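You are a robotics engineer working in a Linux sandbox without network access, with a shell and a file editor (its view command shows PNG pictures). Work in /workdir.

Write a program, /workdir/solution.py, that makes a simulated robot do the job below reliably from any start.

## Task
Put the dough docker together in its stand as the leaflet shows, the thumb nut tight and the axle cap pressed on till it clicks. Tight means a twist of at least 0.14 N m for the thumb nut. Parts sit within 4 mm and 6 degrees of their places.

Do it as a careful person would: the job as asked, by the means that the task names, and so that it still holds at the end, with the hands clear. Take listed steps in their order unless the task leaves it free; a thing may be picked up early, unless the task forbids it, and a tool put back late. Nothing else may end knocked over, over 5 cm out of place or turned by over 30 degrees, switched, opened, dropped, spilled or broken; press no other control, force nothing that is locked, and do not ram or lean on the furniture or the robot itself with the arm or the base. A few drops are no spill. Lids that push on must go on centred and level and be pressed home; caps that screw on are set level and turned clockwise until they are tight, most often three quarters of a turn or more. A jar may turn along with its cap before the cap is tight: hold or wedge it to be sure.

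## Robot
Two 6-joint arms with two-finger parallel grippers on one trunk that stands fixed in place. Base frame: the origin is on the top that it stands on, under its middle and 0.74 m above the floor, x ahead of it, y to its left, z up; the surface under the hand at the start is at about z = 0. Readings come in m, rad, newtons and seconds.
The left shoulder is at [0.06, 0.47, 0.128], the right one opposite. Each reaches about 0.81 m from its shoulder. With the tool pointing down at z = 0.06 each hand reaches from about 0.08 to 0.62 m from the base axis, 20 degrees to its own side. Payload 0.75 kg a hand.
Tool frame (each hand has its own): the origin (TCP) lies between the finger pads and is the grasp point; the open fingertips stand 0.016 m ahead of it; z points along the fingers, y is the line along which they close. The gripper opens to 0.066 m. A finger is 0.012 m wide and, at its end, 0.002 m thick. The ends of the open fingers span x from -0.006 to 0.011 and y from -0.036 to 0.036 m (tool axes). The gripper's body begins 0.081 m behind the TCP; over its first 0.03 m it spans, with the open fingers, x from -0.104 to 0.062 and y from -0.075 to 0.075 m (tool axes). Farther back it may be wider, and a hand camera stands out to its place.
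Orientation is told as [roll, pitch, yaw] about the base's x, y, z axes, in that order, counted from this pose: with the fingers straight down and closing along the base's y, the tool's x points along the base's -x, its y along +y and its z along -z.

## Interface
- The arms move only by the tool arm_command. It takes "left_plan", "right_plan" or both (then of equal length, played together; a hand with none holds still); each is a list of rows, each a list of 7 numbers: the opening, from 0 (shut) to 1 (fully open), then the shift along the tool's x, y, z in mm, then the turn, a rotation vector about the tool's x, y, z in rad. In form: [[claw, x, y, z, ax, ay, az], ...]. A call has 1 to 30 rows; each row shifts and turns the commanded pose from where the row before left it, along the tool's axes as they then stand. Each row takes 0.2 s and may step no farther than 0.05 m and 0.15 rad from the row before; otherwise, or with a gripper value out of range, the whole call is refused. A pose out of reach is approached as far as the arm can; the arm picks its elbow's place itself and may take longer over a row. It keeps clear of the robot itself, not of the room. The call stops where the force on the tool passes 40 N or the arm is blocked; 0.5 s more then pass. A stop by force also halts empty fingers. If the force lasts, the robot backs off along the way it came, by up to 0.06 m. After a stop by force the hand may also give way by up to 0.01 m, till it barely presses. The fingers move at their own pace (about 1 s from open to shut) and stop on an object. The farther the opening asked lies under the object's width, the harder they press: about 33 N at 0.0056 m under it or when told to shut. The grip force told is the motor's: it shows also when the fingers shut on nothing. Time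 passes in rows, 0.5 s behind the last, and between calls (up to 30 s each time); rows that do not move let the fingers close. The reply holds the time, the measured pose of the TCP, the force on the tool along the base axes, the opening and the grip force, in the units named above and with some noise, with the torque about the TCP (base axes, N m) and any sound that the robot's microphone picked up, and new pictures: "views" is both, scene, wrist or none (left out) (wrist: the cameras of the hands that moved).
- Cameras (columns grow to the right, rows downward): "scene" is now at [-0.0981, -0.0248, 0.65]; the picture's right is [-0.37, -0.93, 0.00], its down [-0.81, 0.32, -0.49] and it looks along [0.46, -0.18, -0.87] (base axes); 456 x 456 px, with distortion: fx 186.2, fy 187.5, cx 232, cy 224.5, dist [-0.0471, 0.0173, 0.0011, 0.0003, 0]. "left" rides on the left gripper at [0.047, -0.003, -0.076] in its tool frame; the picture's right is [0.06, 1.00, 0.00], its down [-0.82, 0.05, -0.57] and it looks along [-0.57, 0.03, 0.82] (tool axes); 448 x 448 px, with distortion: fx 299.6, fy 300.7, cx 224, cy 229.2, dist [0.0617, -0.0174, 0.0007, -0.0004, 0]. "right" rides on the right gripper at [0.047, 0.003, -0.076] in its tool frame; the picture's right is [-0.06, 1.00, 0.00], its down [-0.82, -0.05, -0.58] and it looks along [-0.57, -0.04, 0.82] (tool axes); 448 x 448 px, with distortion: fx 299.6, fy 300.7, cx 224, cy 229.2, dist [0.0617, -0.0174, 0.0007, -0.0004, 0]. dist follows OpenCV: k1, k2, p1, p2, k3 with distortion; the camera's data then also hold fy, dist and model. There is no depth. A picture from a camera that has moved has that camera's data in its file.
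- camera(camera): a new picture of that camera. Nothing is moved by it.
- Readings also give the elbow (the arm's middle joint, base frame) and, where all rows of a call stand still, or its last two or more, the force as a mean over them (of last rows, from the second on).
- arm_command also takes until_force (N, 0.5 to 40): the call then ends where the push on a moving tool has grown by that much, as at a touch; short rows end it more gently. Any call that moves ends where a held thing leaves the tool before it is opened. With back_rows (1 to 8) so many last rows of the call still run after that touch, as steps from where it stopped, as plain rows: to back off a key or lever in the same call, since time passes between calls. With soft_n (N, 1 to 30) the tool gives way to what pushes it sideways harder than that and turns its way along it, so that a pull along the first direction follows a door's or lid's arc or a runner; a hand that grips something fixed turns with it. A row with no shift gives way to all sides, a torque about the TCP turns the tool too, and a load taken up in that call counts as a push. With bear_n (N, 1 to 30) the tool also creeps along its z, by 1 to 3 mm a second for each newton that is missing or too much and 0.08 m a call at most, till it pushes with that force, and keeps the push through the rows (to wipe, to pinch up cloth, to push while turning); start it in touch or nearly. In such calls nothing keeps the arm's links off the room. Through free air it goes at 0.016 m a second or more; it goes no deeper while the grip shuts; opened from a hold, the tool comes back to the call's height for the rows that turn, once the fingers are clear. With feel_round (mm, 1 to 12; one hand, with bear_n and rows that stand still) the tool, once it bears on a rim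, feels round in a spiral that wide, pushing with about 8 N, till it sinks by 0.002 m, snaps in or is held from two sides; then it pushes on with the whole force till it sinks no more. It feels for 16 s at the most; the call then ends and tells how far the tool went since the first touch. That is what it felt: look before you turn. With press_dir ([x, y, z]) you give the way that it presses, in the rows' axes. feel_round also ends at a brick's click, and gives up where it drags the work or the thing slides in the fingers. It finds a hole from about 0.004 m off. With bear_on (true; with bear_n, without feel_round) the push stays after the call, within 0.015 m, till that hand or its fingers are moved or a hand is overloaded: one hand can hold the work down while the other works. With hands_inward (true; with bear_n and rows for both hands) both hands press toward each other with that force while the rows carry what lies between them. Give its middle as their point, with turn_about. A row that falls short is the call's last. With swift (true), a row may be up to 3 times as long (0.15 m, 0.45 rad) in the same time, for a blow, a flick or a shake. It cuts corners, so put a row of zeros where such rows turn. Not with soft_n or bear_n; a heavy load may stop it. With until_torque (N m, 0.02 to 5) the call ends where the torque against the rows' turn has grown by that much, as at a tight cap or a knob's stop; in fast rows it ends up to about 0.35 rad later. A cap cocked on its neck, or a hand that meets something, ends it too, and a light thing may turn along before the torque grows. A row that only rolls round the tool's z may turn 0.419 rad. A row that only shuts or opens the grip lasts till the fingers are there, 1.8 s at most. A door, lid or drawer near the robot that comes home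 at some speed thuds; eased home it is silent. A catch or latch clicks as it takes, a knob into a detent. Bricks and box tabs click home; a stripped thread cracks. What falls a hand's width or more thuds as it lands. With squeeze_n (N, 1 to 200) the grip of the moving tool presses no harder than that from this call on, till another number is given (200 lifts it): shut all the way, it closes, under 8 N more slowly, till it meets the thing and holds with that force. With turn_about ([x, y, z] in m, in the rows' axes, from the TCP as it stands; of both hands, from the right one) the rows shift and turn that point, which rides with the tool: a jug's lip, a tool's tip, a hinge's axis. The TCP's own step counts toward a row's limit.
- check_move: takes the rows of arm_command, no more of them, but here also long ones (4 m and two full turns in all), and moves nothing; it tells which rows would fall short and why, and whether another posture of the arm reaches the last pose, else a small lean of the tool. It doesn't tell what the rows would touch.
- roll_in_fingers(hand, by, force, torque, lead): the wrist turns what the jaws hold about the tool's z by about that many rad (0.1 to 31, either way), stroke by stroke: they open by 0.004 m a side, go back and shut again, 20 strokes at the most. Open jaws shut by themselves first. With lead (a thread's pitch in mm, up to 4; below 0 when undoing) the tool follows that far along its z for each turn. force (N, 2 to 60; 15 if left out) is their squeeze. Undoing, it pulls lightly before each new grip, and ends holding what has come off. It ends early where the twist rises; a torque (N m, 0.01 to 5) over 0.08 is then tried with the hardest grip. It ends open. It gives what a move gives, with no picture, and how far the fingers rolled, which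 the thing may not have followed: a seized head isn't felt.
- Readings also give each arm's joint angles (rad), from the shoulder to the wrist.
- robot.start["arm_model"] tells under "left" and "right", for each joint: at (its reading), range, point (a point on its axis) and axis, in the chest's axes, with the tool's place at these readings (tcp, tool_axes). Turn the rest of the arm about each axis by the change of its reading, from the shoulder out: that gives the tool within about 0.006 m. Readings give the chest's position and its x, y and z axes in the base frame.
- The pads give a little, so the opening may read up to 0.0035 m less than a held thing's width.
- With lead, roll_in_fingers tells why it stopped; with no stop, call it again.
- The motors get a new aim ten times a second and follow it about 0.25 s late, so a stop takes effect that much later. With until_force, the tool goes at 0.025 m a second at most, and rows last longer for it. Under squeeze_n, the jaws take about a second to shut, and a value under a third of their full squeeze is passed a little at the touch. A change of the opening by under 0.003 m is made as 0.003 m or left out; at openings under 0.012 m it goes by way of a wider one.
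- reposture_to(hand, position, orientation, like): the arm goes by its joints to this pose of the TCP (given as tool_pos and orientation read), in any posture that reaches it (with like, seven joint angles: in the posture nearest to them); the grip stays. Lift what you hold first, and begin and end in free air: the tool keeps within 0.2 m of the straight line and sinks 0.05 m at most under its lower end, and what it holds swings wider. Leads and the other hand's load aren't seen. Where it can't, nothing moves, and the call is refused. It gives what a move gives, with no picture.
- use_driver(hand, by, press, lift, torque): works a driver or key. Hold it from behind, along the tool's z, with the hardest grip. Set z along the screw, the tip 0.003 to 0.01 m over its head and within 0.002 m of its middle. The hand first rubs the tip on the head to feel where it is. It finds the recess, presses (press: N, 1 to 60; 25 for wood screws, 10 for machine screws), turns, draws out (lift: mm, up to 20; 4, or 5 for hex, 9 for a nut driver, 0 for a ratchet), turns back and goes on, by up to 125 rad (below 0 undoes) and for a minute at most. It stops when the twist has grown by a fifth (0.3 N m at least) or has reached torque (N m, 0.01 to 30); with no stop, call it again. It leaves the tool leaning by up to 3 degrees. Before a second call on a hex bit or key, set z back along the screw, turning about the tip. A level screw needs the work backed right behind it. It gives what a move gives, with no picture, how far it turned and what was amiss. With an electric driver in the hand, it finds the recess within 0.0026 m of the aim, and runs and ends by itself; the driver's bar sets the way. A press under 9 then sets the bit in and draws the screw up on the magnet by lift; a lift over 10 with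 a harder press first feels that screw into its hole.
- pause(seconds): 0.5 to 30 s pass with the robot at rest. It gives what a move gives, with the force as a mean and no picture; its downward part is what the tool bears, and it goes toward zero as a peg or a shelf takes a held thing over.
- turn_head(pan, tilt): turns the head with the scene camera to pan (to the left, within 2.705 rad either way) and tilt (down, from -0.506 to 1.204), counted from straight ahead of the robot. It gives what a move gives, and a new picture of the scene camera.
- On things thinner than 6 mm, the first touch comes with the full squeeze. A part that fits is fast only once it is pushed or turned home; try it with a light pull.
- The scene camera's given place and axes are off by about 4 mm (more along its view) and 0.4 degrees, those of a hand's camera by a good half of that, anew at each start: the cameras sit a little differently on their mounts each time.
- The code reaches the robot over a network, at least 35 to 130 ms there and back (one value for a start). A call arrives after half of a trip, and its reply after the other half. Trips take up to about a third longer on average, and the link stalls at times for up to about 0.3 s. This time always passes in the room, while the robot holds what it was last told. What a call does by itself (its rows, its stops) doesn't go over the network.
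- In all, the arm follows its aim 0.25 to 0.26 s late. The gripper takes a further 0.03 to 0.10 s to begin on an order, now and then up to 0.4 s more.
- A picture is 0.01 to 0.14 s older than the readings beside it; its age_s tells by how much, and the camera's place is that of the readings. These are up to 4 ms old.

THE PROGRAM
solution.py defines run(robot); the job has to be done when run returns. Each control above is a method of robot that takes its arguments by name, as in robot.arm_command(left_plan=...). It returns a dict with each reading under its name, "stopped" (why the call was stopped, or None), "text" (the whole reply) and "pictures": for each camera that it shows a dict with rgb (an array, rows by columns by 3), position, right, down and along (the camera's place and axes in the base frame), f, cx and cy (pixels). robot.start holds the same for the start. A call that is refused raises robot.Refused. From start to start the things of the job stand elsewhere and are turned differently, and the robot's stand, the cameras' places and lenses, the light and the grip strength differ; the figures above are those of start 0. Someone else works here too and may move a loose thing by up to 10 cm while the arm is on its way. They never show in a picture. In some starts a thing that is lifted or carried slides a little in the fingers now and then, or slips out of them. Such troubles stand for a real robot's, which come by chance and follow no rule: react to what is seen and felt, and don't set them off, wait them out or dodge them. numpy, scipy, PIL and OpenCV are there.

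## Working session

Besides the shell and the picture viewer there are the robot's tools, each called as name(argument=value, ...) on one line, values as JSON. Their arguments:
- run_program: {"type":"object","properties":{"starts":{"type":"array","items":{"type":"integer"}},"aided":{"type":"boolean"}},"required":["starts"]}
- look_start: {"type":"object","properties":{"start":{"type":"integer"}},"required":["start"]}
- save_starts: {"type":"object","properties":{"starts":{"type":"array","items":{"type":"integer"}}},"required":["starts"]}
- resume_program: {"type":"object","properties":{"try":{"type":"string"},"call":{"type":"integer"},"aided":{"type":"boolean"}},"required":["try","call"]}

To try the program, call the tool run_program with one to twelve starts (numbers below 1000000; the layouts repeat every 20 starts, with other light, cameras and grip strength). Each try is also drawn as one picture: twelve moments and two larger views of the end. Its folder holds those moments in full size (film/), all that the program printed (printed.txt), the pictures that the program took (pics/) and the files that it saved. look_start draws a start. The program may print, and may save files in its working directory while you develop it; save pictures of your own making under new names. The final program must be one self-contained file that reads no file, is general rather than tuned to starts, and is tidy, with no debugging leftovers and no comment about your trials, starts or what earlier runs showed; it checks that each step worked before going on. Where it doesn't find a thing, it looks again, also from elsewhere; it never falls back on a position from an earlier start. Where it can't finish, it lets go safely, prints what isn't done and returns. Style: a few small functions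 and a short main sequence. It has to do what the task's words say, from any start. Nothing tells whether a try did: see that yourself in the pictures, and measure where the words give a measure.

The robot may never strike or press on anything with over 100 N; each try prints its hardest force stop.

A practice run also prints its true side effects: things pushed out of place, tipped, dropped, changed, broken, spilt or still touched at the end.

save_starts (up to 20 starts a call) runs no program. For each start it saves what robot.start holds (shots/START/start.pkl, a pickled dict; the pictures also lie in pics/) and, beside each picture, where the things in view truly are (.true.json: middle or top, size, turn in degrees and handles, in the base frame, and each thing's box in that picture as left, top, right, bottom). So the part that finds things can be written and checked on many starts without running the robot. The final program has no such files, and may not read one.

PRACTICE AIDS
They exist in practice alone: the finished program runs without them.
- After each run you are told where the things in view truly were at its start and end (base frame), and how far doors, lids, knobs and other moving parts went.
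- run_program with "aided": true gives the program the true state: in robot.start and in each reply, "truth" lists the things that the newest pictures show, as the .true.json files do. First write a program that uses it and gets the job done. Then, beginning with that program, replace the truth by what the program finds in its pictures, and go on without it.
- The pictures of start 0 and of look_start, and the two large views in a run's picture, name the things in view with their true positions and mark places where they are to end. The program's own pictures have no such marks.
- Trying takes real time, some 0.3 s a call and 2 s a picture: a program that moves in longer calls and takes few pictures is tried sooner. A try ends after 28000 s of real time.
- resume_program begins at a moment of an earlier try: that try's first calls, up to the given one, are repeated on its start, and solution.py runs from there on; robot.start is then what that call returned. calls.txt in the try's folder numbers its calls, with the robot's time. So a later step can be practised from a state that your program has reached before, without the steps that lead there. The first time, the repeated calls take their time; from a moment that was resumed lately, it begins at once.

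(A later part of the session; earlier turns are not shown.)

View /workdir/tmp/all.png

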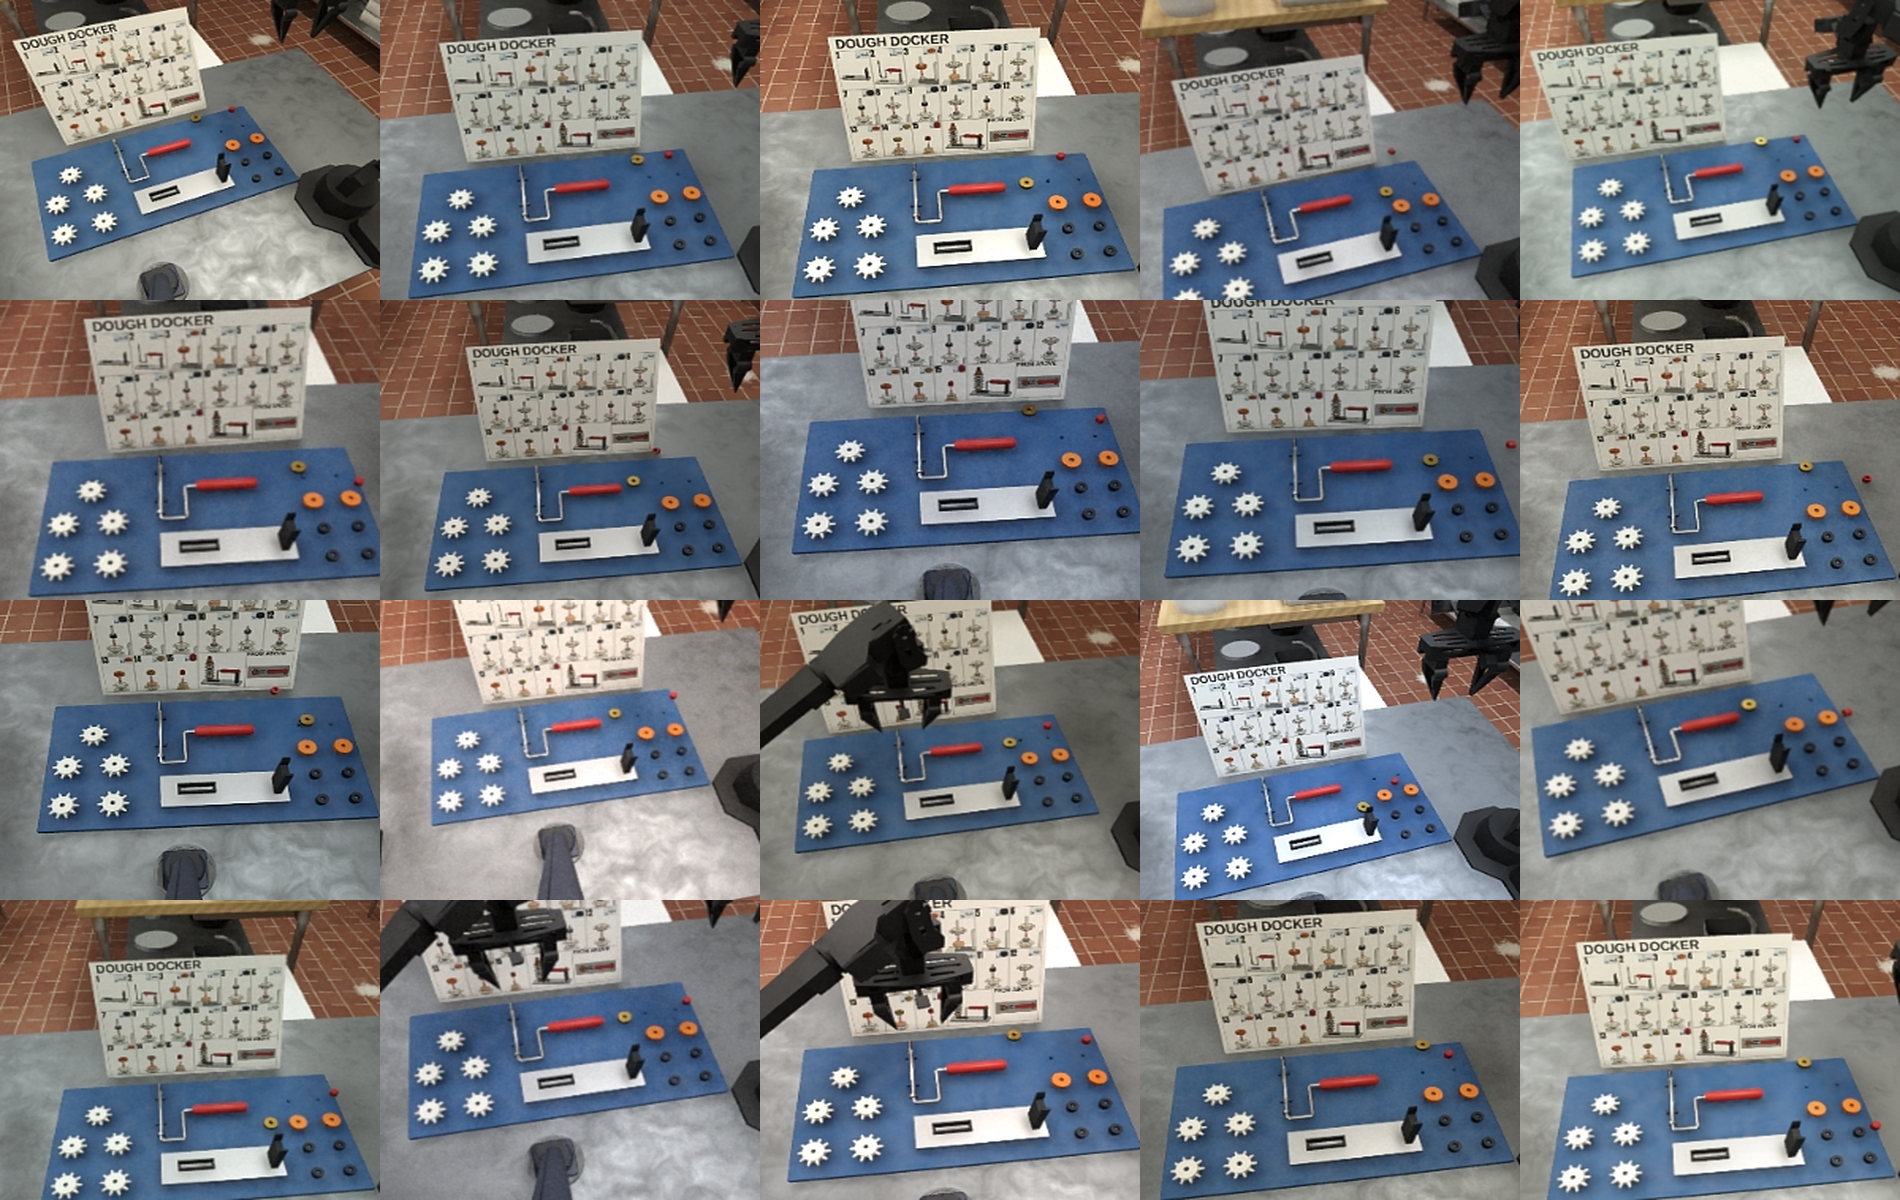

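```bash
cd /workdir; python3 -c "
import json,pickle,numpy as np
seen=set()
for i in range(20):
    th={}
    for c in ['scene','right','left']:
        for t in json.load(open(f'shots/{i}/pics/000_{c}.true.json'))['things']:
            th[(t['name'],tuple(t['centre']))]=t
    for k in sorted(th):
        t=th[k]
        if t['name'] in('axle cap','thumb nut') or t['name'] not in seen:
            seen.add(t['name']); t.pop('box',None); print(i,t)
"
```

```text
0 {'name': 'axle cap', 'centre': [0.453, -0.367, 0.021], 'size': [0.018, 0.018, 0.017], 'yaw': 170.0, 'tilt': 0, 'foot_top_z': [0.012, 0.029]}
0 {'name': 'docker frame', 'centre': [0.369, -0.104, 0.024], 'size': [0.194, 0.024, 0.172], 'yaw': -90.0, 'tilt': 90, 'foot_top_z': [0.012, 0.036]}
0 {'name': 'docker stand', 'centre': [0.22, -0.13, 0.064], 'size': [0.236, 0.072, 0.104], 'yaw': -90.0, 'tilt': 0, 'foot_top_z': [0.012, 0.116]}
0 {'name': 'end disc', 'centre': [0.31, -0.372, 0.025], 'size': [0.036, 0.034, 0.01], 'yaw': -90.0, 'tilt': 0, 'foot_top_z': [0.02, 0.03]}
0 {'name': 'pin wheel', 'centre': [0.195, 0.072, 0.026], 'size': [0.057, 0.055, 0.012], 'yaw': -90.0, 'tilt': 0, 'foot_top_z': [0.02, 0.032]}
0 {'name': 'spacer', 'centre': [0.185, -0.368, 0.025], 'size': [0.022, 0.021, 0.01], 'yaw': -90.0, 'tilt': 0, 'foot_top_z': [0.02, 0.03]}
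0 {'name': 'thumb nut', 'centre': [0.453, -0.254, 0.019], 'size': [0.03, 0.029, 0.014], 'yaw': 156.0, 'tilt': 0, 'foot_top_z': [0.012, 0.026]}
1 {'name': 'axle cap', 'centre': [0.391, -0.313, 0.021], 'size': [0.018, 0.018, 0.017], 'yaw': 108.0, 'tilt': 0, 'foot_top_z': [0.012, 0.029]}
1 {'name': 'dough docker leaflet', 'centre': [0.54, -0.05, 0.133], 'size': [0.42, 0.193, 0.265], 'yaw': -91.0, 'tilt': 0, 'foot_top_z': [0.0, 0.265]}
1 {'name': 'thumb nut', 'centre': [0.383, -0.234, 0.019], 'size': [0.03, 0.029, 0.014], 'yaw': 124.0, 'tilt': 0, 'foot_top_z': [0.012, 0.026]}
2 {'name': 'axle cap', 'centre': [0.401, -0.296, 0.021], 'size': [0.018, 0.018, 0.017], 'yaw': -129.0, 'tilt': 0, 'foot_top_z': [0.012, 0.029]}
2 {'name': 'docker drying board', 'centre': [0.255, -0.05, 0.014], 'size': [0.62, 0.32, 0.027], 'yaw': -90.0, 'tilt': 0, 'foot_top_z': [0.0, 0.027]}
2 {'name': 'thumb nut', 'centre': [0.323, -0.2, 0.019], 'size': [0.03, 0.029, 0.014], 'yaw': 69.0, 'tilt': 0, 'foot_top_z': [0.012, 0.026]}
3 {'name': 'axle cap', 'centre': [0.516, -0.367, 0.009], 'size': [0.018, 0.018, 0.017], 'yaw': 98.0, 'tilt': 89, 'foot_top_z': [-0.004, 0.021]}
3 {'name': 'thumb nut', 'centre': [0.365, -0.288, 0.019], 'size': [0.03, 0.029, 0.014], 'yaw': -83.0, 'tilt': 0, 'foot_top_z': [0.012, 0.026]}
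4 {'name': 'axle cap', 'centre': [0.44, -0.375, 0.021], 'size': [0.018, 0.018, 0.017], 'yaw': 40.0, 'tilt': 0, 'foot_top_z': [0.012, 0.029]}
4 {'name': 'thumb nut', 'centre': [0.451, -0.277, 0.019], 'size': [0.03, 0.029, 0.014], 'yaw': -152.0, 'tilt': 0, 'foot_top_z': [0.012, 0.026]}
5 {'name': 'axle cap', 'centre': [0.306, -0.355, 0.021], 'size': [0.018, 0.018, 0.017], 'yaw': 23.0, 'tilt': 0, 'foot_top_z': [0.012, 0.029]}
5 {'name': 'thumb nut', 'centre': [0.353, -0.243, 0.019], 'size': [0.03, 0.029, 0.014], 'yaw': -172.0, 'tilt': 0, 'foot_top_z': [0.012, 0.026]}
6 {'name': 'axle cap', 'centre': [0.445, -0.267, 0.01], 'size': [0.018, 0.018, 0.017], 'yaw': -164.0, 'tilt': 139, 'foot_top_z': [-0.004, 0.024]}
6 {'name': 'thumb nut', 'centre': [0.335, -0.184, 0.019], 'size': [0.03, 0.029, 0.014], 'yaw': -32.0, 'tilt': 0, 'foot_top_z': [0.012, 0.026]}
7 {'name': 'axle cap', 'centre': [0.373, -0.338, 0.021], 'size': [0.018, 0.018, 0.017], 'yaw': -21.0, 'tilt': 0, 'foot_top_z': [0.012, 0.029]}
7 {'name': 'thumb nut', 'centre': [0.406, -0.195, 0.019], 'size': [0.03, 0.029, 0.014], 'yaw': -39.0, 'tilt': 0, 'foot_top_z': [0.012, 0.026]}
8 {'name': 'axle cap', 'centre': [0.365, -0.414, 0.009], 'size': [0.018, 0.018, 0.017], 'yaw': 178.0, 'tilt': 90, 'foot_top_z': [-0.001, 0.019]}
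8 {'name': 'thumb nut', 'centre': [0.322, -0.231, 0.019], 'size': [0.03, 0.029, 0.014], 'yaw': -34.0, 'tilt': 0, 'foot_top_z': [0.012, 0.026]}
9 {'name': 'axle cap', 'centre': [0.349, -0.395, 0.009], 'size': [0.018, 0.018, 0.017], 'yaw': 161.0, 'tilt': 180, 'foot_top_z': [0.0, 0.017]}
9 {'name': 'thumb nut', 'centre': [0.394, -0.265, 0.019], 'size': [0.03, 0.029, 0.014], 'yaw': -68.0, 'tilt': 0, 'foot_top_z': [0.012, 0.026]}
10 {'name': 'axle cap', 'centre': [0.44, -0.216, 0.01], 'size': [0.018, 0.018, 0.017], 'yaw': -21.0, 'tilt': 160, 'foot_top_z': [-0.003, 0.022]}
10 {'name': 'thumb nut', 'centre': [0.338, -0.266, 0.019], 'size': [0.03, 0.029, 0.014], 'yaw': -46.0, 'tilt': 0, 'foot_top_z': [0.012, 0.026]}
11 {'name': 'axle cap', 'centre': [0.38, -0.358, 0.021], 'size': [0.018, 0.018, 0.017], 'yaw': 158.0, 'tilt': 0, 'foot_top_z': [0.012, 0.029]}
11 {'name': 'thumb nut', 'centre': [0.34, -0.193, 0.019], 'size': [0.03, 0.029, 0.014], 'yaw': -107.0, 'tilt': 0, 'foot_top_z': [0.012, 0.026]}
12 {'name': 'axle cap', 'centre': [0.416, -0.327, 0.021], 'size': [0.018, 0.018, 0.017], 'yaw': 45.0, 'tilt': 0, 'foot_top_z': [0.012, 0.029]}
12 {'name': 'thumb nut', 'centre': [0.369, -0.22, 0.019], 'size': [0.03, 0.029, 0.014], 'yaw': -144.0, 'tilt': 0, 'foot_top_z': [0.012, 0.026]}
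13 {'name': 'axle cap', 'centre': [0.303, -0.297, 0.021], 'size': [0.018, 0.018, 0.017], 'yaw': 16.0, 'tilt': 0, 'foot_top_z': [0.012, 0.029]}
13 {'name': 'thumb nut', 'centre': [0.239, -0.188, 0.019], 'size': [0.03, 0.029, 0.014], 'yaw': 21.0, 'tilt': 0, 'foot_top_z': [0.012, 0.026]}
14 {'name': 'axle cap', 'centre': [0.325, -0.429, 0.009], 'size': [0.018, 0.018, 0.017], 'yaw': 3.0, 'tilt': 90, 'foot_top_z': [-0.002, 0.019]}
14 {'name': 'thumb nut', 'centre': [0.394, -0.234, 0.019], 'size': [0.03, 0.029, 0.014], 'yaw': 41.0, 'tilt': 0, 'foot_top_z': [0.012, 0.026]}
15 {'name': 'axle cap', 'centre': [0.344, -0.358, 0.021], 'size': [0.018, 0.018, 0.017], 'yaw': -21.0, 'tilt': 0, 'foot_top_z': [0.012, 0.029]}
15 {'name': 'thumb nut', 'centre': [0.265, -0.194, 0.019], 'size': [0.03, 0.029, 0.014], 'yaw': -164.0, 'tilt': 0, 'foot_top_z': [0.012, 0.026]}
16 {'name': 'axle cap', 'centre': [0.346, -0.348, 0.021], 'size': [0.018, 0.018, 0.017], 'yaw': -132.0, 'tilt': 0, 'foot_top_z': [0.012, 0.029]}
16 {'name': 'thumb nut', 'centre': [0.318, -0.2, 0.019], 'size': [0.03, 0.029, 0.014], 'yaw': -117.0, 'tilt': 0, 'foot_top_z': [0.012, 0.026]}
17 {'name': 'axle cap', 'centre': [0.37, -0.335, 0.021], 'size': [0.018, 0.018, 0.017], 'yaw': -19.0, 'tilt': 0, 'foot_top_z': [0.012, 0.029]}
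17 {'name': 'thumb nut', 'centre': [0.399, -0.185, 0.019], 'size': [0.03, 0.029, 0.014], 'yaw': 125.0, 'tilt': 0, 'foot_top_z': [0.012, 0.026]}
18 {'name': 'axle cap', 'centre': [0.372, -0.317, 0.021], 'size': [0.018, 0.018, 0.017], 'yaw': 123.0, 'tilt': 0, 'foot_top_z': [0.012, 0.029]}
18 {'name': 'thumb nut', 'centre': [0.406, -0.268, 0.019], 'size': [0.03, 0.029, 0.014], 'yaw': 18.0, 'tilt': 0, 'foot_top_z': [0.012, 0.026]}
19 {'name': 'axle cap', 'centre': [0.209, -0.357, 0.021], 'size': [0.018, 0.018, 0.017], 'yaw': -119.0, 'tilt': 0, 'foot_top_z': [0.012, 0.029]}
19 {'name': 'thumb nut', 'centre': [0.398, -0.26, 0.019], 'size': [0.03, 0.029, 0.014], 'yaw': 25.0, 'tilt': 0, 'foot_top_z': [0.012, 0.026]}
```

```bash
cd /workdir; mkdir -p dev; cat > dev/lib0.py <<'EOF'
import numpy as np, cv2, pickle
from scipy.spatial.transform import Rotation as Rot
np.set_printoptions(precision=4, suppress=True, linewidth=200)
R0 = np.diag([-1., 1., -1.])
def rot(rpy): return Rot.from_euler('xyz', rpy).as_matrix() @ R0
def rpy(R): return Rot.from_matrix(R @ R0).as_euler('xyz')
class Bot:
    def __init__(s, robot):
        s.r = robot; s.last = robot.start; s.log=[robot.start]
        s.cmd = {h: s.pose(h) for h in ('left', 'right')}
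        s.claw = {h: 1.0 for h in ('left', 'right')}
    def pose(s, h):
        return np.array(s.last[h + '_tool_pos']), rot(s.last[h + '_orientation'])
    def call(s, name, **k):
        r = getattr(s.r, name)(**k)
        if 'left_tool_pos' in r: s.last = r
        s.log.append(r)
        return r
    def rows(s, h, p, R, step=0.04, turn=0.14, claw=None):
        p0, Ra = s.cmd[h]
        rv = Rot.from_matrix(Ra.T @ R).as_rotvec()
        n = int(max(1, np.ceil(np.linalg.norm(p - p0) / step), np.ceil(np.linalg.norm(rv) / turn)))
        out = []
        for i in range(n):
            Ri = Ra @ Rot.from_rotvec(rv * i / n).as_matrix()
            out.append([s.claw[h], *(Ri.T @ (p - p0) / n * 1000), *(rv / n)])
        return [[float(v) for v in r] for r in out]
    def move(s, h, p, R=None, views=None, step=0.04, claw=None, still=0, **k):
        p = np.array(p, float)
        if R is None: R = s.cmd[h][1]
        if claw is not None: s.claw[h] = claw
        rows = s.rows(h, p, R, step) + [[s.claw[h],0,0,0,0,0,0]]*still
        while rows:
            kk = dict(k)
            if views and len(rows) <= 30: kk['views'] = views
            r = s.call('arm_command', **{h + '_plan': rows[:30]}, **kk)
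            rows = rows[30:]
            if r['stopped']: print('STOPPED', r['stopped']); break
        s.cmd[h] = (p, R)
        pm, Rm = s.pose(h)
        print(h, 'to', p, 'err mm', (pm - p) * 1000, 'deg', np.degrees(Rot.from_matrix(Rm @ R.T).as_rotvec()), 'F', r[h+'_ft_force'], 't', r['time'])
        return r
    def save(s):
        pickle.dump(s.log, open('log.pkl', 'wb'))
EOF
cat > dev/e1.py <<'EOF'
def run(robot):
    b = Bot(robot)
    # start 1
    h='right'
    r=b.move(h,[0.33,-0.2,0.27],rot([0,-0.6,0]),views='wrist'); print(r['text'])
    for y,z in [(-0.17,0.24),(-0.05,0.24),(0.07,0.24),(0.07,0.15),(-0.05,0.15),(-0.17,0.15)]:
        b.move(h,[0.40 if z>0.2 else 0.37,y,z],rot([0,-0.3,0]),views='wrist')
    b.move(h,[0.3,-0.1,0.2],rot([0,0,0]),views='wrist')
    for p in [(0.30,-0.0,0.13),(0.30,0.03,0.08),(0.2,-0.03,0.12),(0.2,-0.1,0.18),(0.17,-0.2,0.17),(0.17,-0.28,0.1),(0.25,-0.28,0.08),(0.37,-0.27,0.08)]:
        b.move(h,p,rot([0,0,0]),views='wrist')
    b.move(h,[0.3,-0.35,0.2],rot([0,0,0]))
    b.move('left',[0.2,0.17,0.1],rot([0,0,0]),views='wrist')
    b.save()
EOF
cat dev/lib0.py dev/e1.py > solution.py
```

```text
(no output)
```

run_program(starts=[1], aided=true)

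```text
start 1: the program ran to its end; ended at 25 s after 18 calls; force stops 0; side effects: none; picture: runs/003_start1/film.png
truly, at the start (base frame, m): docker frame middle [0.319, -0.054, 0.024], turned -90.0 degrees; end disc middle [0.26, -0.25, 0.025], turned -90.0 degrees; pin wheel middle [0.145, 0.212, 0.026], turned -90.0 degrees; spacer middle [0.135, -0.255, 0.025], turned -90.0 degrees; pin wheel middle [0.145, 0.122, 0.026], turned -90.0 degrees; spacer middle [0.135, -0.318, 0.025], turned -90.0 degrees; pin wheel middle [0.235, 0.212, 0.026], turned -90.0 degrees; spacer middle [0.195, -0.255, 0.025], turned -90.0 degrees; pin wheel middle [0.235, 0.122, 0.026], turned -90.0 degrees; spacer middle [0.195, -0.318, 0.025], turned -90.0 degrees; pin wheel middle [0.315, 0.167, 0.026], turned -90.0 degrees; end disc middle [0.26, -0.322, 0.025], turned -90.0 degrees; thumb nut middle [0.383, -0.234, 0.019], turned 124.0 degrees; axle cap middle [0.391, -0.313, 0.021], turned 108.0 degrees; docker stand middle [0.17, -0.08, 0.064], turned -90.0 degrees; dough docker leaflet middle [0.54, -0.05, 0.133], turned -91.0 degrees
truly, at the end (base frame, m): docker frame middle [0.319, -0.054, 0.024], turned -90.0 degrees; end disc middle [0.26, -0.25, 0.025], turned -90.0 degrees; pin wheel middle [0.145, 0.212, 0.026], turned -90.0 degrees; spacer middle [0.135, -0.255, 0.025], turned -90.0 degrees; pin wheel middle [0.145, 0.122, 0.026], turned -90.0 degrees; spacer middle [0.135, -0.318, 0.025], turned -90.0 degrees; pin wheel middle [0.235, 0.212, 0.026], turned -90.0 degrees; spacer middle [0.195, -0.255, 0.025], turned -90.0 degrees; pin wheel middle [0.235, 0.122, 0.026], turned -90.0 degrees; spacer middle [0.195, -0.318, 0.025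], turned -90.0 degrees; pin wheel middle [0.315, 0.167, 0.026], turned -90.0 degrees; end disc middle [0.26, -0.322, 0.025], turned -90.0 degrees; thumb nut middle [0.383, -0.234, 0.019], turned 125.0 degrees; axle cap middle [0.391, -0.313, 0.021], turned 108.0 degrees; docker drying board middle [0.255, -0.05, 0.014], turned -90.0 degrees; docker stand middle [0.179, -0.086, 0.064], turned -96.0 degrees
ft_joint angles: [-0.002, -0.049, 0.0, 1.417, 0.002, 1.784, -0.003]
left_elbow: [0.105, 0.47, 0.4311]
right_tool_pos: [0.3275, -0.2049, 0.2743]
right_orientation: [0.007, -0.599, -0.007]
right_ft_force: [-0.2, 1.0, 3.7]
right_ft_torque: [-0.21, 0.17, -0.15]
right_finger_gap: 0.066
right_grip_force: 0.1
right_joint angles: [1.04, -0.175, 0.0, 1.726, -0.527, 1.295, 1.114]
right_elbow: [0.0629, -0.4641, 0.434]
right joints allow a turn about the tool's z of: [1.92, -4.189]
chest position: [-0.0, 0.0, 0.1282]
chest axes: [[1.0, 0.0, 0.0], [0.0, 1.0, 0.0], [0.0, 0.0, 1.0]]
head pan, tilt: [-0.155, 0.974]
right to [ 0.4  -0.17  0.24] err mm [-1.8 -1.5  1.7] deg [-0.4911 -0.4023  0.1324] F [-6.9, -7.6, -5.5] t 2.9
right to [ 0.4  -0.05  0.24] err mm [ 1.7 -2.4  1. ] deg [-0.4926 -0.0017  0.2487] F [-9.8, -14.9, -8.6] t 4.1
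right to [0.4  0.07 0.24] err mm [  3.  -99.5   3.2] deg [ 0.2181 -0.4014 -0.1034] F [-1.6, -4.6, 0.3] t 5.2
right to [0.37 0.07 0.15] err mm [  1.8 -99.1 -22.9] deg [-2.8663  1.3547 -0.0443] F [9.4, 16.6, 0.9] t 6.5
right to [ 0.37 -0.05  0.15] err mm [  1.  -95.2 -11. ] deg [-1.8143  0.8512 -0.0296] F [7.3, 9.6, 0.8] t 7.8
right to [ 0.37 -0.17  0.15] err mm [ -1.5 -95.9  -4.1] deg [-1.2656  0.9696  0.0223] F [7.2, 5.7, 1.0] t 9.0
right to [ 0.3 -0.1  0.2] err mm [  -1.  -100.     1.9] deg [-0.2285 -0.6878  0.1132] F [-5.8, -6.8, -4.3] t 10.2
right to [ 0.3  -0.    0.13] err mm [  -1.3 -107.2    0.5] deg [-0.8021 -0.0577  0.0569] F [-5.3, -8.7, -0.9] t 11.7
right to [0.3  0.03 0.08] err mm [  -3.4 -108.5    2. ] deg [-0.8021 -0.0577  0.0569] F [-5.3, -9.9, -1.1] t 12.7
right to [ 0.2  -0.03  0.12] err mm [  2.6 -98.6  -8. ] deg [-1.2605 -0.0013  0.1146] F [4.5, 8.7, -1.5] t 14.1
right to [ 0.2  -0.1   0.18] err mm [  0.6 -98.2  -7.2] deg [-0.9738 -0.1165  0.2282] F [2.8, 9.0, 0.8] t 15.4
right to [ 0.17 -0.2   0.17] err mm [  0.9 -95.6   1.2] deg [-0.5151 -0.4018  0.1701] F [4.4, 6.3, 1.3] t 16.6
right to [ 0.17 -0.28  0.1 ] err mm [ -1.4 -97.9   4. ] deg [-0.5727 -0.116   0.2859] F [4.6, 4.9, 2.6] t 17.9
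right to [ 0.25 -0.28  0.08] err mm [  -6.  -102.     3.8] deg [-0.286  -0.1726  0.286 ] F [-6.4, -1.8, 0.9] t 19.1
right to [ 0.37 -0.27  0.08] err mm [ -3.  -97.5   2.1] deg [-0.114  -0.4012  0.1715] F [-8.3, -1.8, -1.5] t 20.5
right to [ 0.3  -0.35  0.2 ] err mm [ -0.1 -96.8  -5.7] deg [-0.1742  0.9163  0.2878] F [1.7, 0.5, -5.1] t 22.1
left to [0.2  0.17 0.1 ] err mm [0.3 7.8 0.5] deg [ 0.7461 -0.5138  0.2898] F [-4.5, 7.6, -1.6] t 25.0
```

```bash
cd /workdir; ls -R runs/003_start1 | head -80; cat runs/003_start1/calls.txt | cut -c1-300; python3 -c "
import pickle
L=pickle.load(open('runs/003_start1/log.pkl','rb'))
for r in L[3:7]: print(r['text']); print(r.keys()); print()
"
```

```text
runs/003_start1:
calls.txt
film
film.png
log.pkl
pics
printed.txt
solution.py

runs/003_start1/film:
00_0s.png
01_0s.png
02_5s.png
03_5s.png
04_10s.png
05_10s.png
06_15s.png
07_15s.png
08_21s.png
09_21s.png
10_25s.png
11_25s.png

runs/003_start1/pics:
000_left.json
000_left.png
000_right.json
000_right.png
000_scene.json
000_scene.png
001_right.json
001_right.png
002_right.json
002_right.png
003_right.json
003_right.png
004_right.json
004_right.png
006_right.json
006_right.png
007_right.json
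007_right.png
008_right.json
008_right.png
009_right.json
009_right.png
011_right.json
011_right.png
012_right.json
012_right.png
013_right.json
013_right.png
014_right.json
014_right.png
016_right.json
016_right.png
017_right.json
017_right.png
018_right.json
018_right.png
019_right.json
019_right.png
022_left.json
022_left.png
1 1.6 s arm_command
2 2.9 s arm_command
3 4.1 s arm_command
4 5.2 s arm_command
5 6.5 s arm_command
6 7.8 s arm_command
7 9.0 s arm_command
8 10.2 s arm_command
9 11.7 s arm_command
10 12.7 s arm_command
11 14.1 s arm_command
12 15.4 s arm_command
13 16.6 s arm_command
14 17.9 s arm_command
15 19.1 s arm_command
16 20.5 s arm_command
17 22.1 s arm_command
18 25.0 s arm_command
time: 4.1
left_tool_pos: [0.3965, 0.4707, 0.2913]
left_orientation: [-0.002, 0.011, 0.0]
left_ft_force: [1.6, -0.4, 1.8]
left_ft_torque: [0.04, 0.06, 0.01]
left_finger_gap: 0.066
left_grip_force: 0.0
left_joint angles: [-0.002, -0.049, 0.0, 1.417, 0.002, 1.784, -0.003]
left_elbow: [0.105, 0.47, 0.4311]
right_tool_pos: [0.4017, -0.0524, 0.241]
right_orientation: [-0.009, -0.3, 0.007]
right_ft_force: [-9.8, -14.9, -8.6]
right_ft_torque: [0.19, -0.08, 0.1]
right_finger_gap: 0.066
right_grip_force: 0.0
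right_joint angles: [0.977, 0.604, 0.0, 0.66, -0.253, 1.709, 0.915]
right_elbow: [0.1831, -0.288, 0.341]
right joints allow a turn about the tool's z of: [2.094, -3.84]
chest position: [-0.0, 0.0, 0.1282]
chest axes: [[1.0, 0.0, 0.0], [0.0, 1.0, 0.0], [0.0, 0.0, 1.0]]
head pan, tilt: [-0.155, 0.974]
dict_keys(['stopped', 'text', 'time', 'left_tool_pos', 'left_orientation', 'left_ft_force', 'left_ft_torque', 'left_finger_gap', 'left_grip_force', 'left_joint angles', 'left_elbow', 'right_tool_pos', 'right_orientation', 'right_ft_force', 'right_ft_torque', 'right_finger_gap', 'right_grip_force', 'right_joint angles', 'right_elbow', "right joints allow a turn about the tool's z of", 'chest position', 'chest axes', 'head pan, tilt', 'truth', 'pictures'])

time: 5.2
left_tool_pos: [0.3965, 0.4708, 0.2912]
left_orientation: [-0.002, 0.011, 0.0]
left_ft_force: [2.3, -0.6, -0.1]
left_ft_torque: [0.02, 0.08, 0.04]
left_finger_gap: 0.066
left_grip_force: 0.0
left_joint angles: [-0.002, -0.049, 0.0, 1.417, 0.002, 1.784, -0.003]
left_elbow: [0.105, 0.47, 0.4311]
right_tool_pos: [0.403, -0.0295, 0.2432]
right_orientation: [0.004, -0.307, -0.003]
right_ft_force: [-1.6, -4.6, 0.3]
right_ft_torque: [0.28, -0.13, 0.08]
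right_finger_gap: 0.066
right_grip_force: 0.1
right_joint angles: [1.0, 0.826, 0.0, 0.237, -0.269, 1.897, 0.892]
right_elbow: [0.2009, -0.2509, 0.2879]
right hand out of reach, approached as far as the arm can: row 1 (row 1: the arm is stretched; short by 0.02 m and 0.0 rad)
right joints allow a turn about the tool's z of: [2.094, -3.84]
chest position: [-0.0, 0.0, 0.1282]
chest axes: [[1.0, 0.0, 0.0], [0.0, 1.0, 0.0], [0.0, 0.0, 1.0]]
head pan, tilt: [-0.155, 0.974]
dict_keys(['stopped', 'text', 'time', 'left_tool_pos', 'left_orientation', 'left_ft_force', 'left_ft_torque', 'left_finger_gap', 'left_grip_force', 'left_joint angles', 'left_elbow', 'right_tool_pos', 'right_orientation', 'right_ft_force', 'right_ft_torque', 'right_finger_gap', 'right_grip_force', 'right_joint angles', 'right_elbow', 'right hand out of reach, approached as far as the arm can', "right joints allow a turn about the tool's z of", 'chest position', 'chest axes', 'head pan, tilt', 'truth', 'pictures'])

time: 6.5
left_tool_pos: [0.3965, 0.4707, 0.2912]
left_orientation: [-0.002, 0.011, 0.0]
left_ft_force: [1.9, -0.4, 0.6]
left_ft_torque: [0.03, 0.03, 0.02]
left_finger_gap: 0.066
left_grip_force: 0.0
left_joint angles: [-0.003, -0.049, 0.0, 1.419, 0.002, 1.784, -0.003]
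left_elbow: [0.105, 0.47, 0.4311]
right_tool_pos: [0.3718, -0.0291, 0.1271]
right_orientation: [-0.052, -0.276, 0.014]
right_ft_force: [9.4, 16.6, 0.9]
right_ft_torque: [-0.19, 0.14, -0.07]
right_finger_gap: 0.066
right_grip_force: 0.0
right_joint angles: [1.052, 0.606, 0.0, 1.038, -0.267, 1.408, 1.075]
right_elbow: [0.1692, -0.2792, 0.3411]
right joints allow a turn about the tool's z of: [1.92, -4.014]
chest position: [-0.0, 0.0, 0.1282]
chest axes: [[1.0, 0.0, 0.0], [0.0, 1.0, 0.0], [0.0, 0.0, 1.0]]
head pan, tilt: [-0.155, 0.974]
dict_keys(['stopped', 'text', 'time', 'left_tool_pos', 'left_orientation', 'left_ft_force', 'left_ft_torque', 'left_finger_gap', 'left_grip_force', 'left_joint angles', 'left_elbow', 'right_tool_pos', 'right_orientation', 'right_ft_force', 'right_ft_torque', 'right_finger_gap', 'right_grip_force', 'right_joint angles', 'right_elbow', "right joints allow a turn about the tool's z of", 'chest position', 'chest axes', 'head pan, tilt', 'truth', 'pictures'])

time: 7.8
left_tool_pos: [0.3965, 0.4707, 0.2912]
left_orientation: [-0.002, 0.011, 0.0]
left_ft_force: [0.8, -0.5, 1.4]
left_ft_torque: [0.01, 0.07, -0.01]
left_finger_gap: 0.066
left_grip_force: 0.1
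left_joint angles: [-0.003, -0.049, 0.0, 1.419, 0.002, 1.784, -0.003]
left_elbow: [0.105, 0.47, 0.4311]
right_tool_pos: [0.371, -0.1452, 0.139]
right_orientation: [-0.033, -0.285, 0.009]
right_ft_force: [7.3, 9.6, 0.8]
right_ft_torque: [-0.21, 0.1, -0.07]
right_finger_gap: 0.066
right_grip_force: 0.1
right_joint angles: [0.915, 0.234, 0.0, 1.592, -0.264, 1.178, 0.995]
right_elbow: [0.1379, -0.3691, 0.4061]
right joints allow a turn about the tool's z of: [1.92, -4.014]
chest position: [-0.0, 0.0, 0.1282]
chest axes: [[1.0, 0.0, 0.0], [0.0, 1.0, 0.0], [0.0, 0.0, 1.0]]
head pan, tilt: [-0.155, 0.974]
dict_keys(['stopped', 'text', 'time', 'left_tool_pos', 'left_orientation', 'left_ft_force', 'left_ft_torque', 'left_finger_gap', 'left_grip_force', 'left_joint angles', 'left_elbow', 'right_tool_pos', 'right_orientation', 'right_ft_force', 'right_ft_torque', 'right_finger_gap', 'right_grip_force', 'right_joint angles', 'right_elbow', "right joints allow a turn about the tool's z of", 'chest position', 'chest axes', 'head pan, tilt', 'truth', 'pictures'])
```

View /workdir/runs/003_start1/film.png

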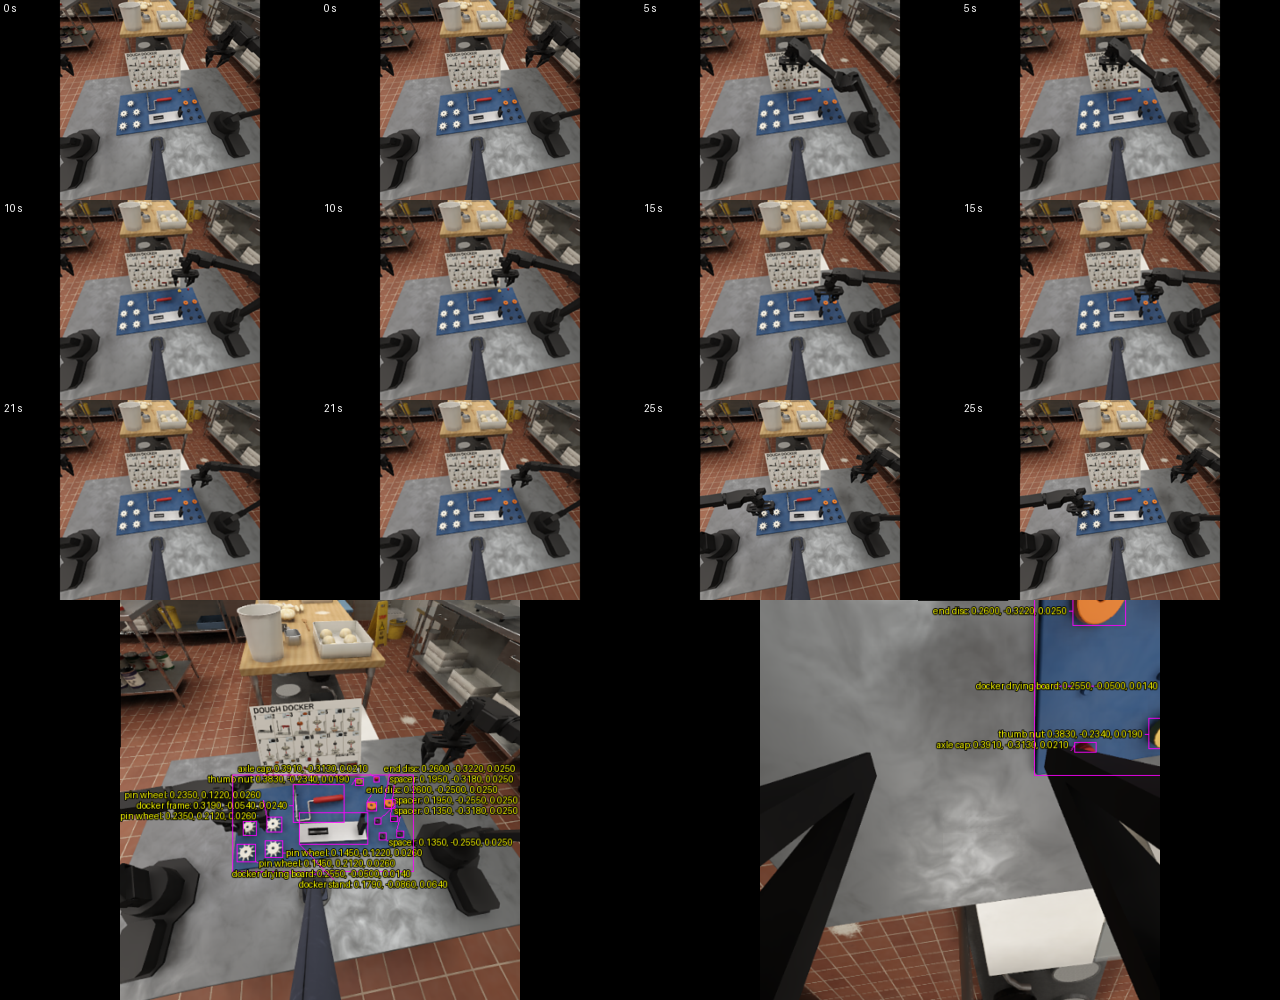

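```bash
cd /workdir; cat > dev/mont.py <<'EOF'
import sys
from PIL import Image, ImageDraw
# usage: mont.py out cols scale rot files...
out,cols,scale,rot=sys.argv[1],int(sys.argv[2]),float(sys.argv[3]),int(sys.argv[4])
fs=sys.argv[5:]
S=int(448*scale)
W=Image.new('RGB',(cols*S,((len(fs)+cols-1)//cols)*S))
for i,f in enumerate(fs):
    im=Image.open(f).convert('RGB')
    if rot and 'scene' not in f: im=im.rotate(rot)
    im=im.resize((S,S),Image.LANCZOS)
    ImageDraw.Draw(im).text((3,3),f.split('/')[-1],fill=(255,255,0))
    W.paste(im,((i%cols)*S,(i//cols)*S))
W.save(out)
EOF
P=runs/003_start1/pics; python3 dev/mont.py tmp/m.png 2 2 180 $P/00{2,3,4,6}_right.png
```

```text
(no output)
```

View /workdir/tmp/m.png

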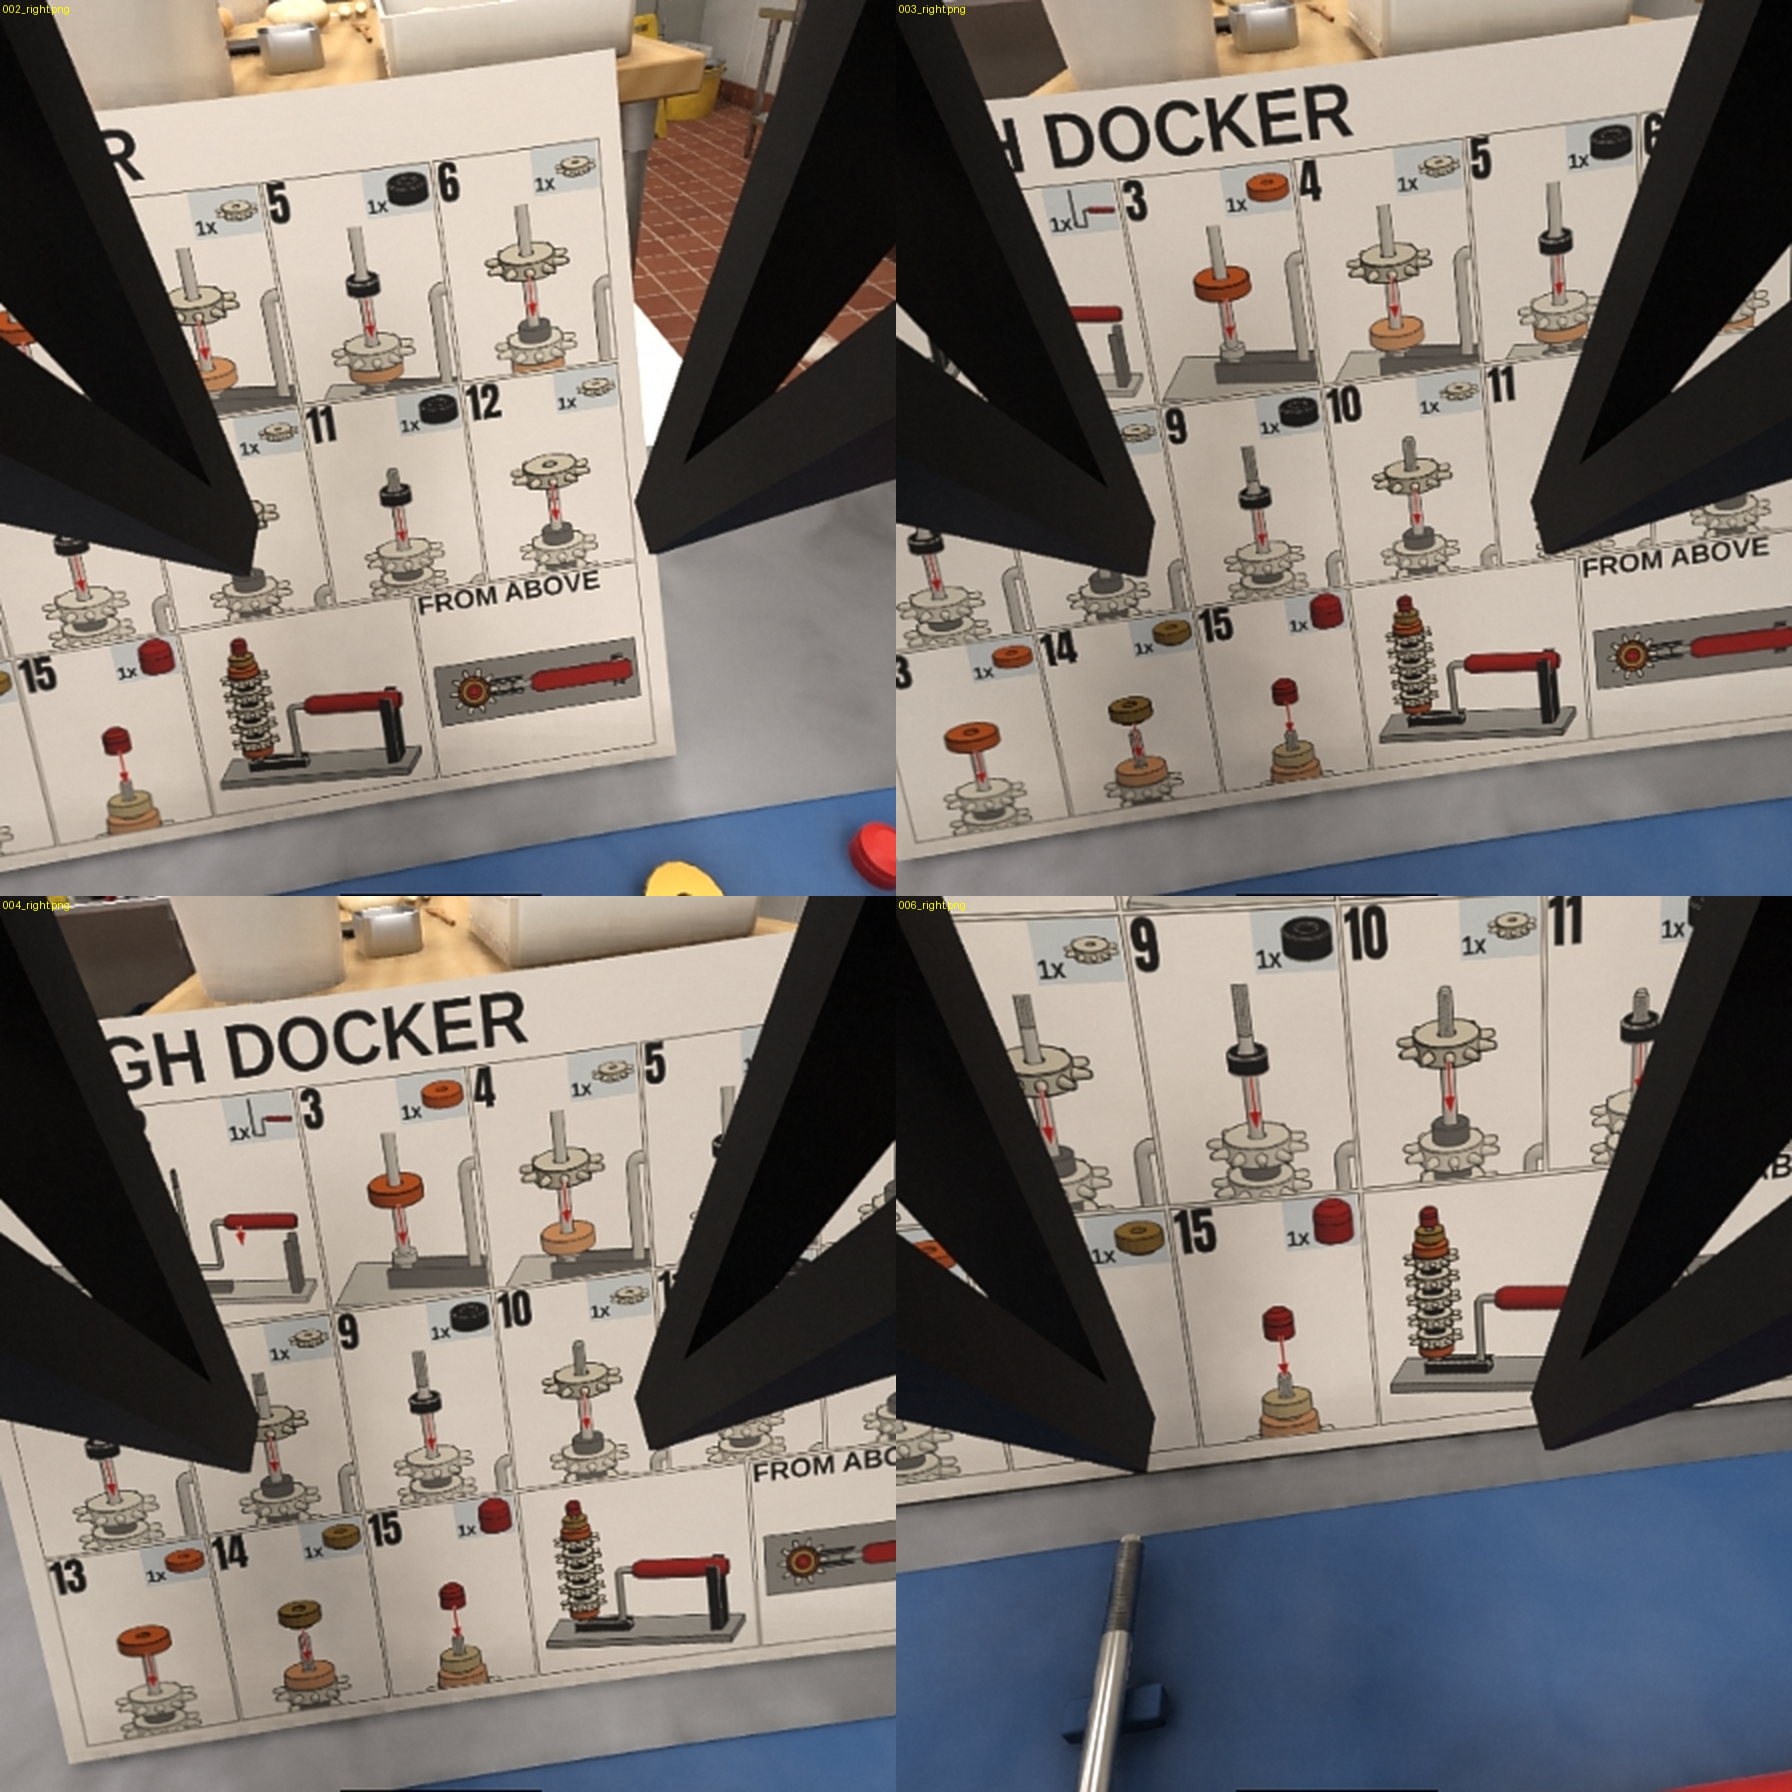

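```bash
cd /workdir; P=runs/003_start1/pics; python3 dev/mont.py tmp/m.png 3 1.4 180 $P/0{07,09,11,12,13,14,16,17}_right.png $P/022_left.png
```

```text
(no output)
```

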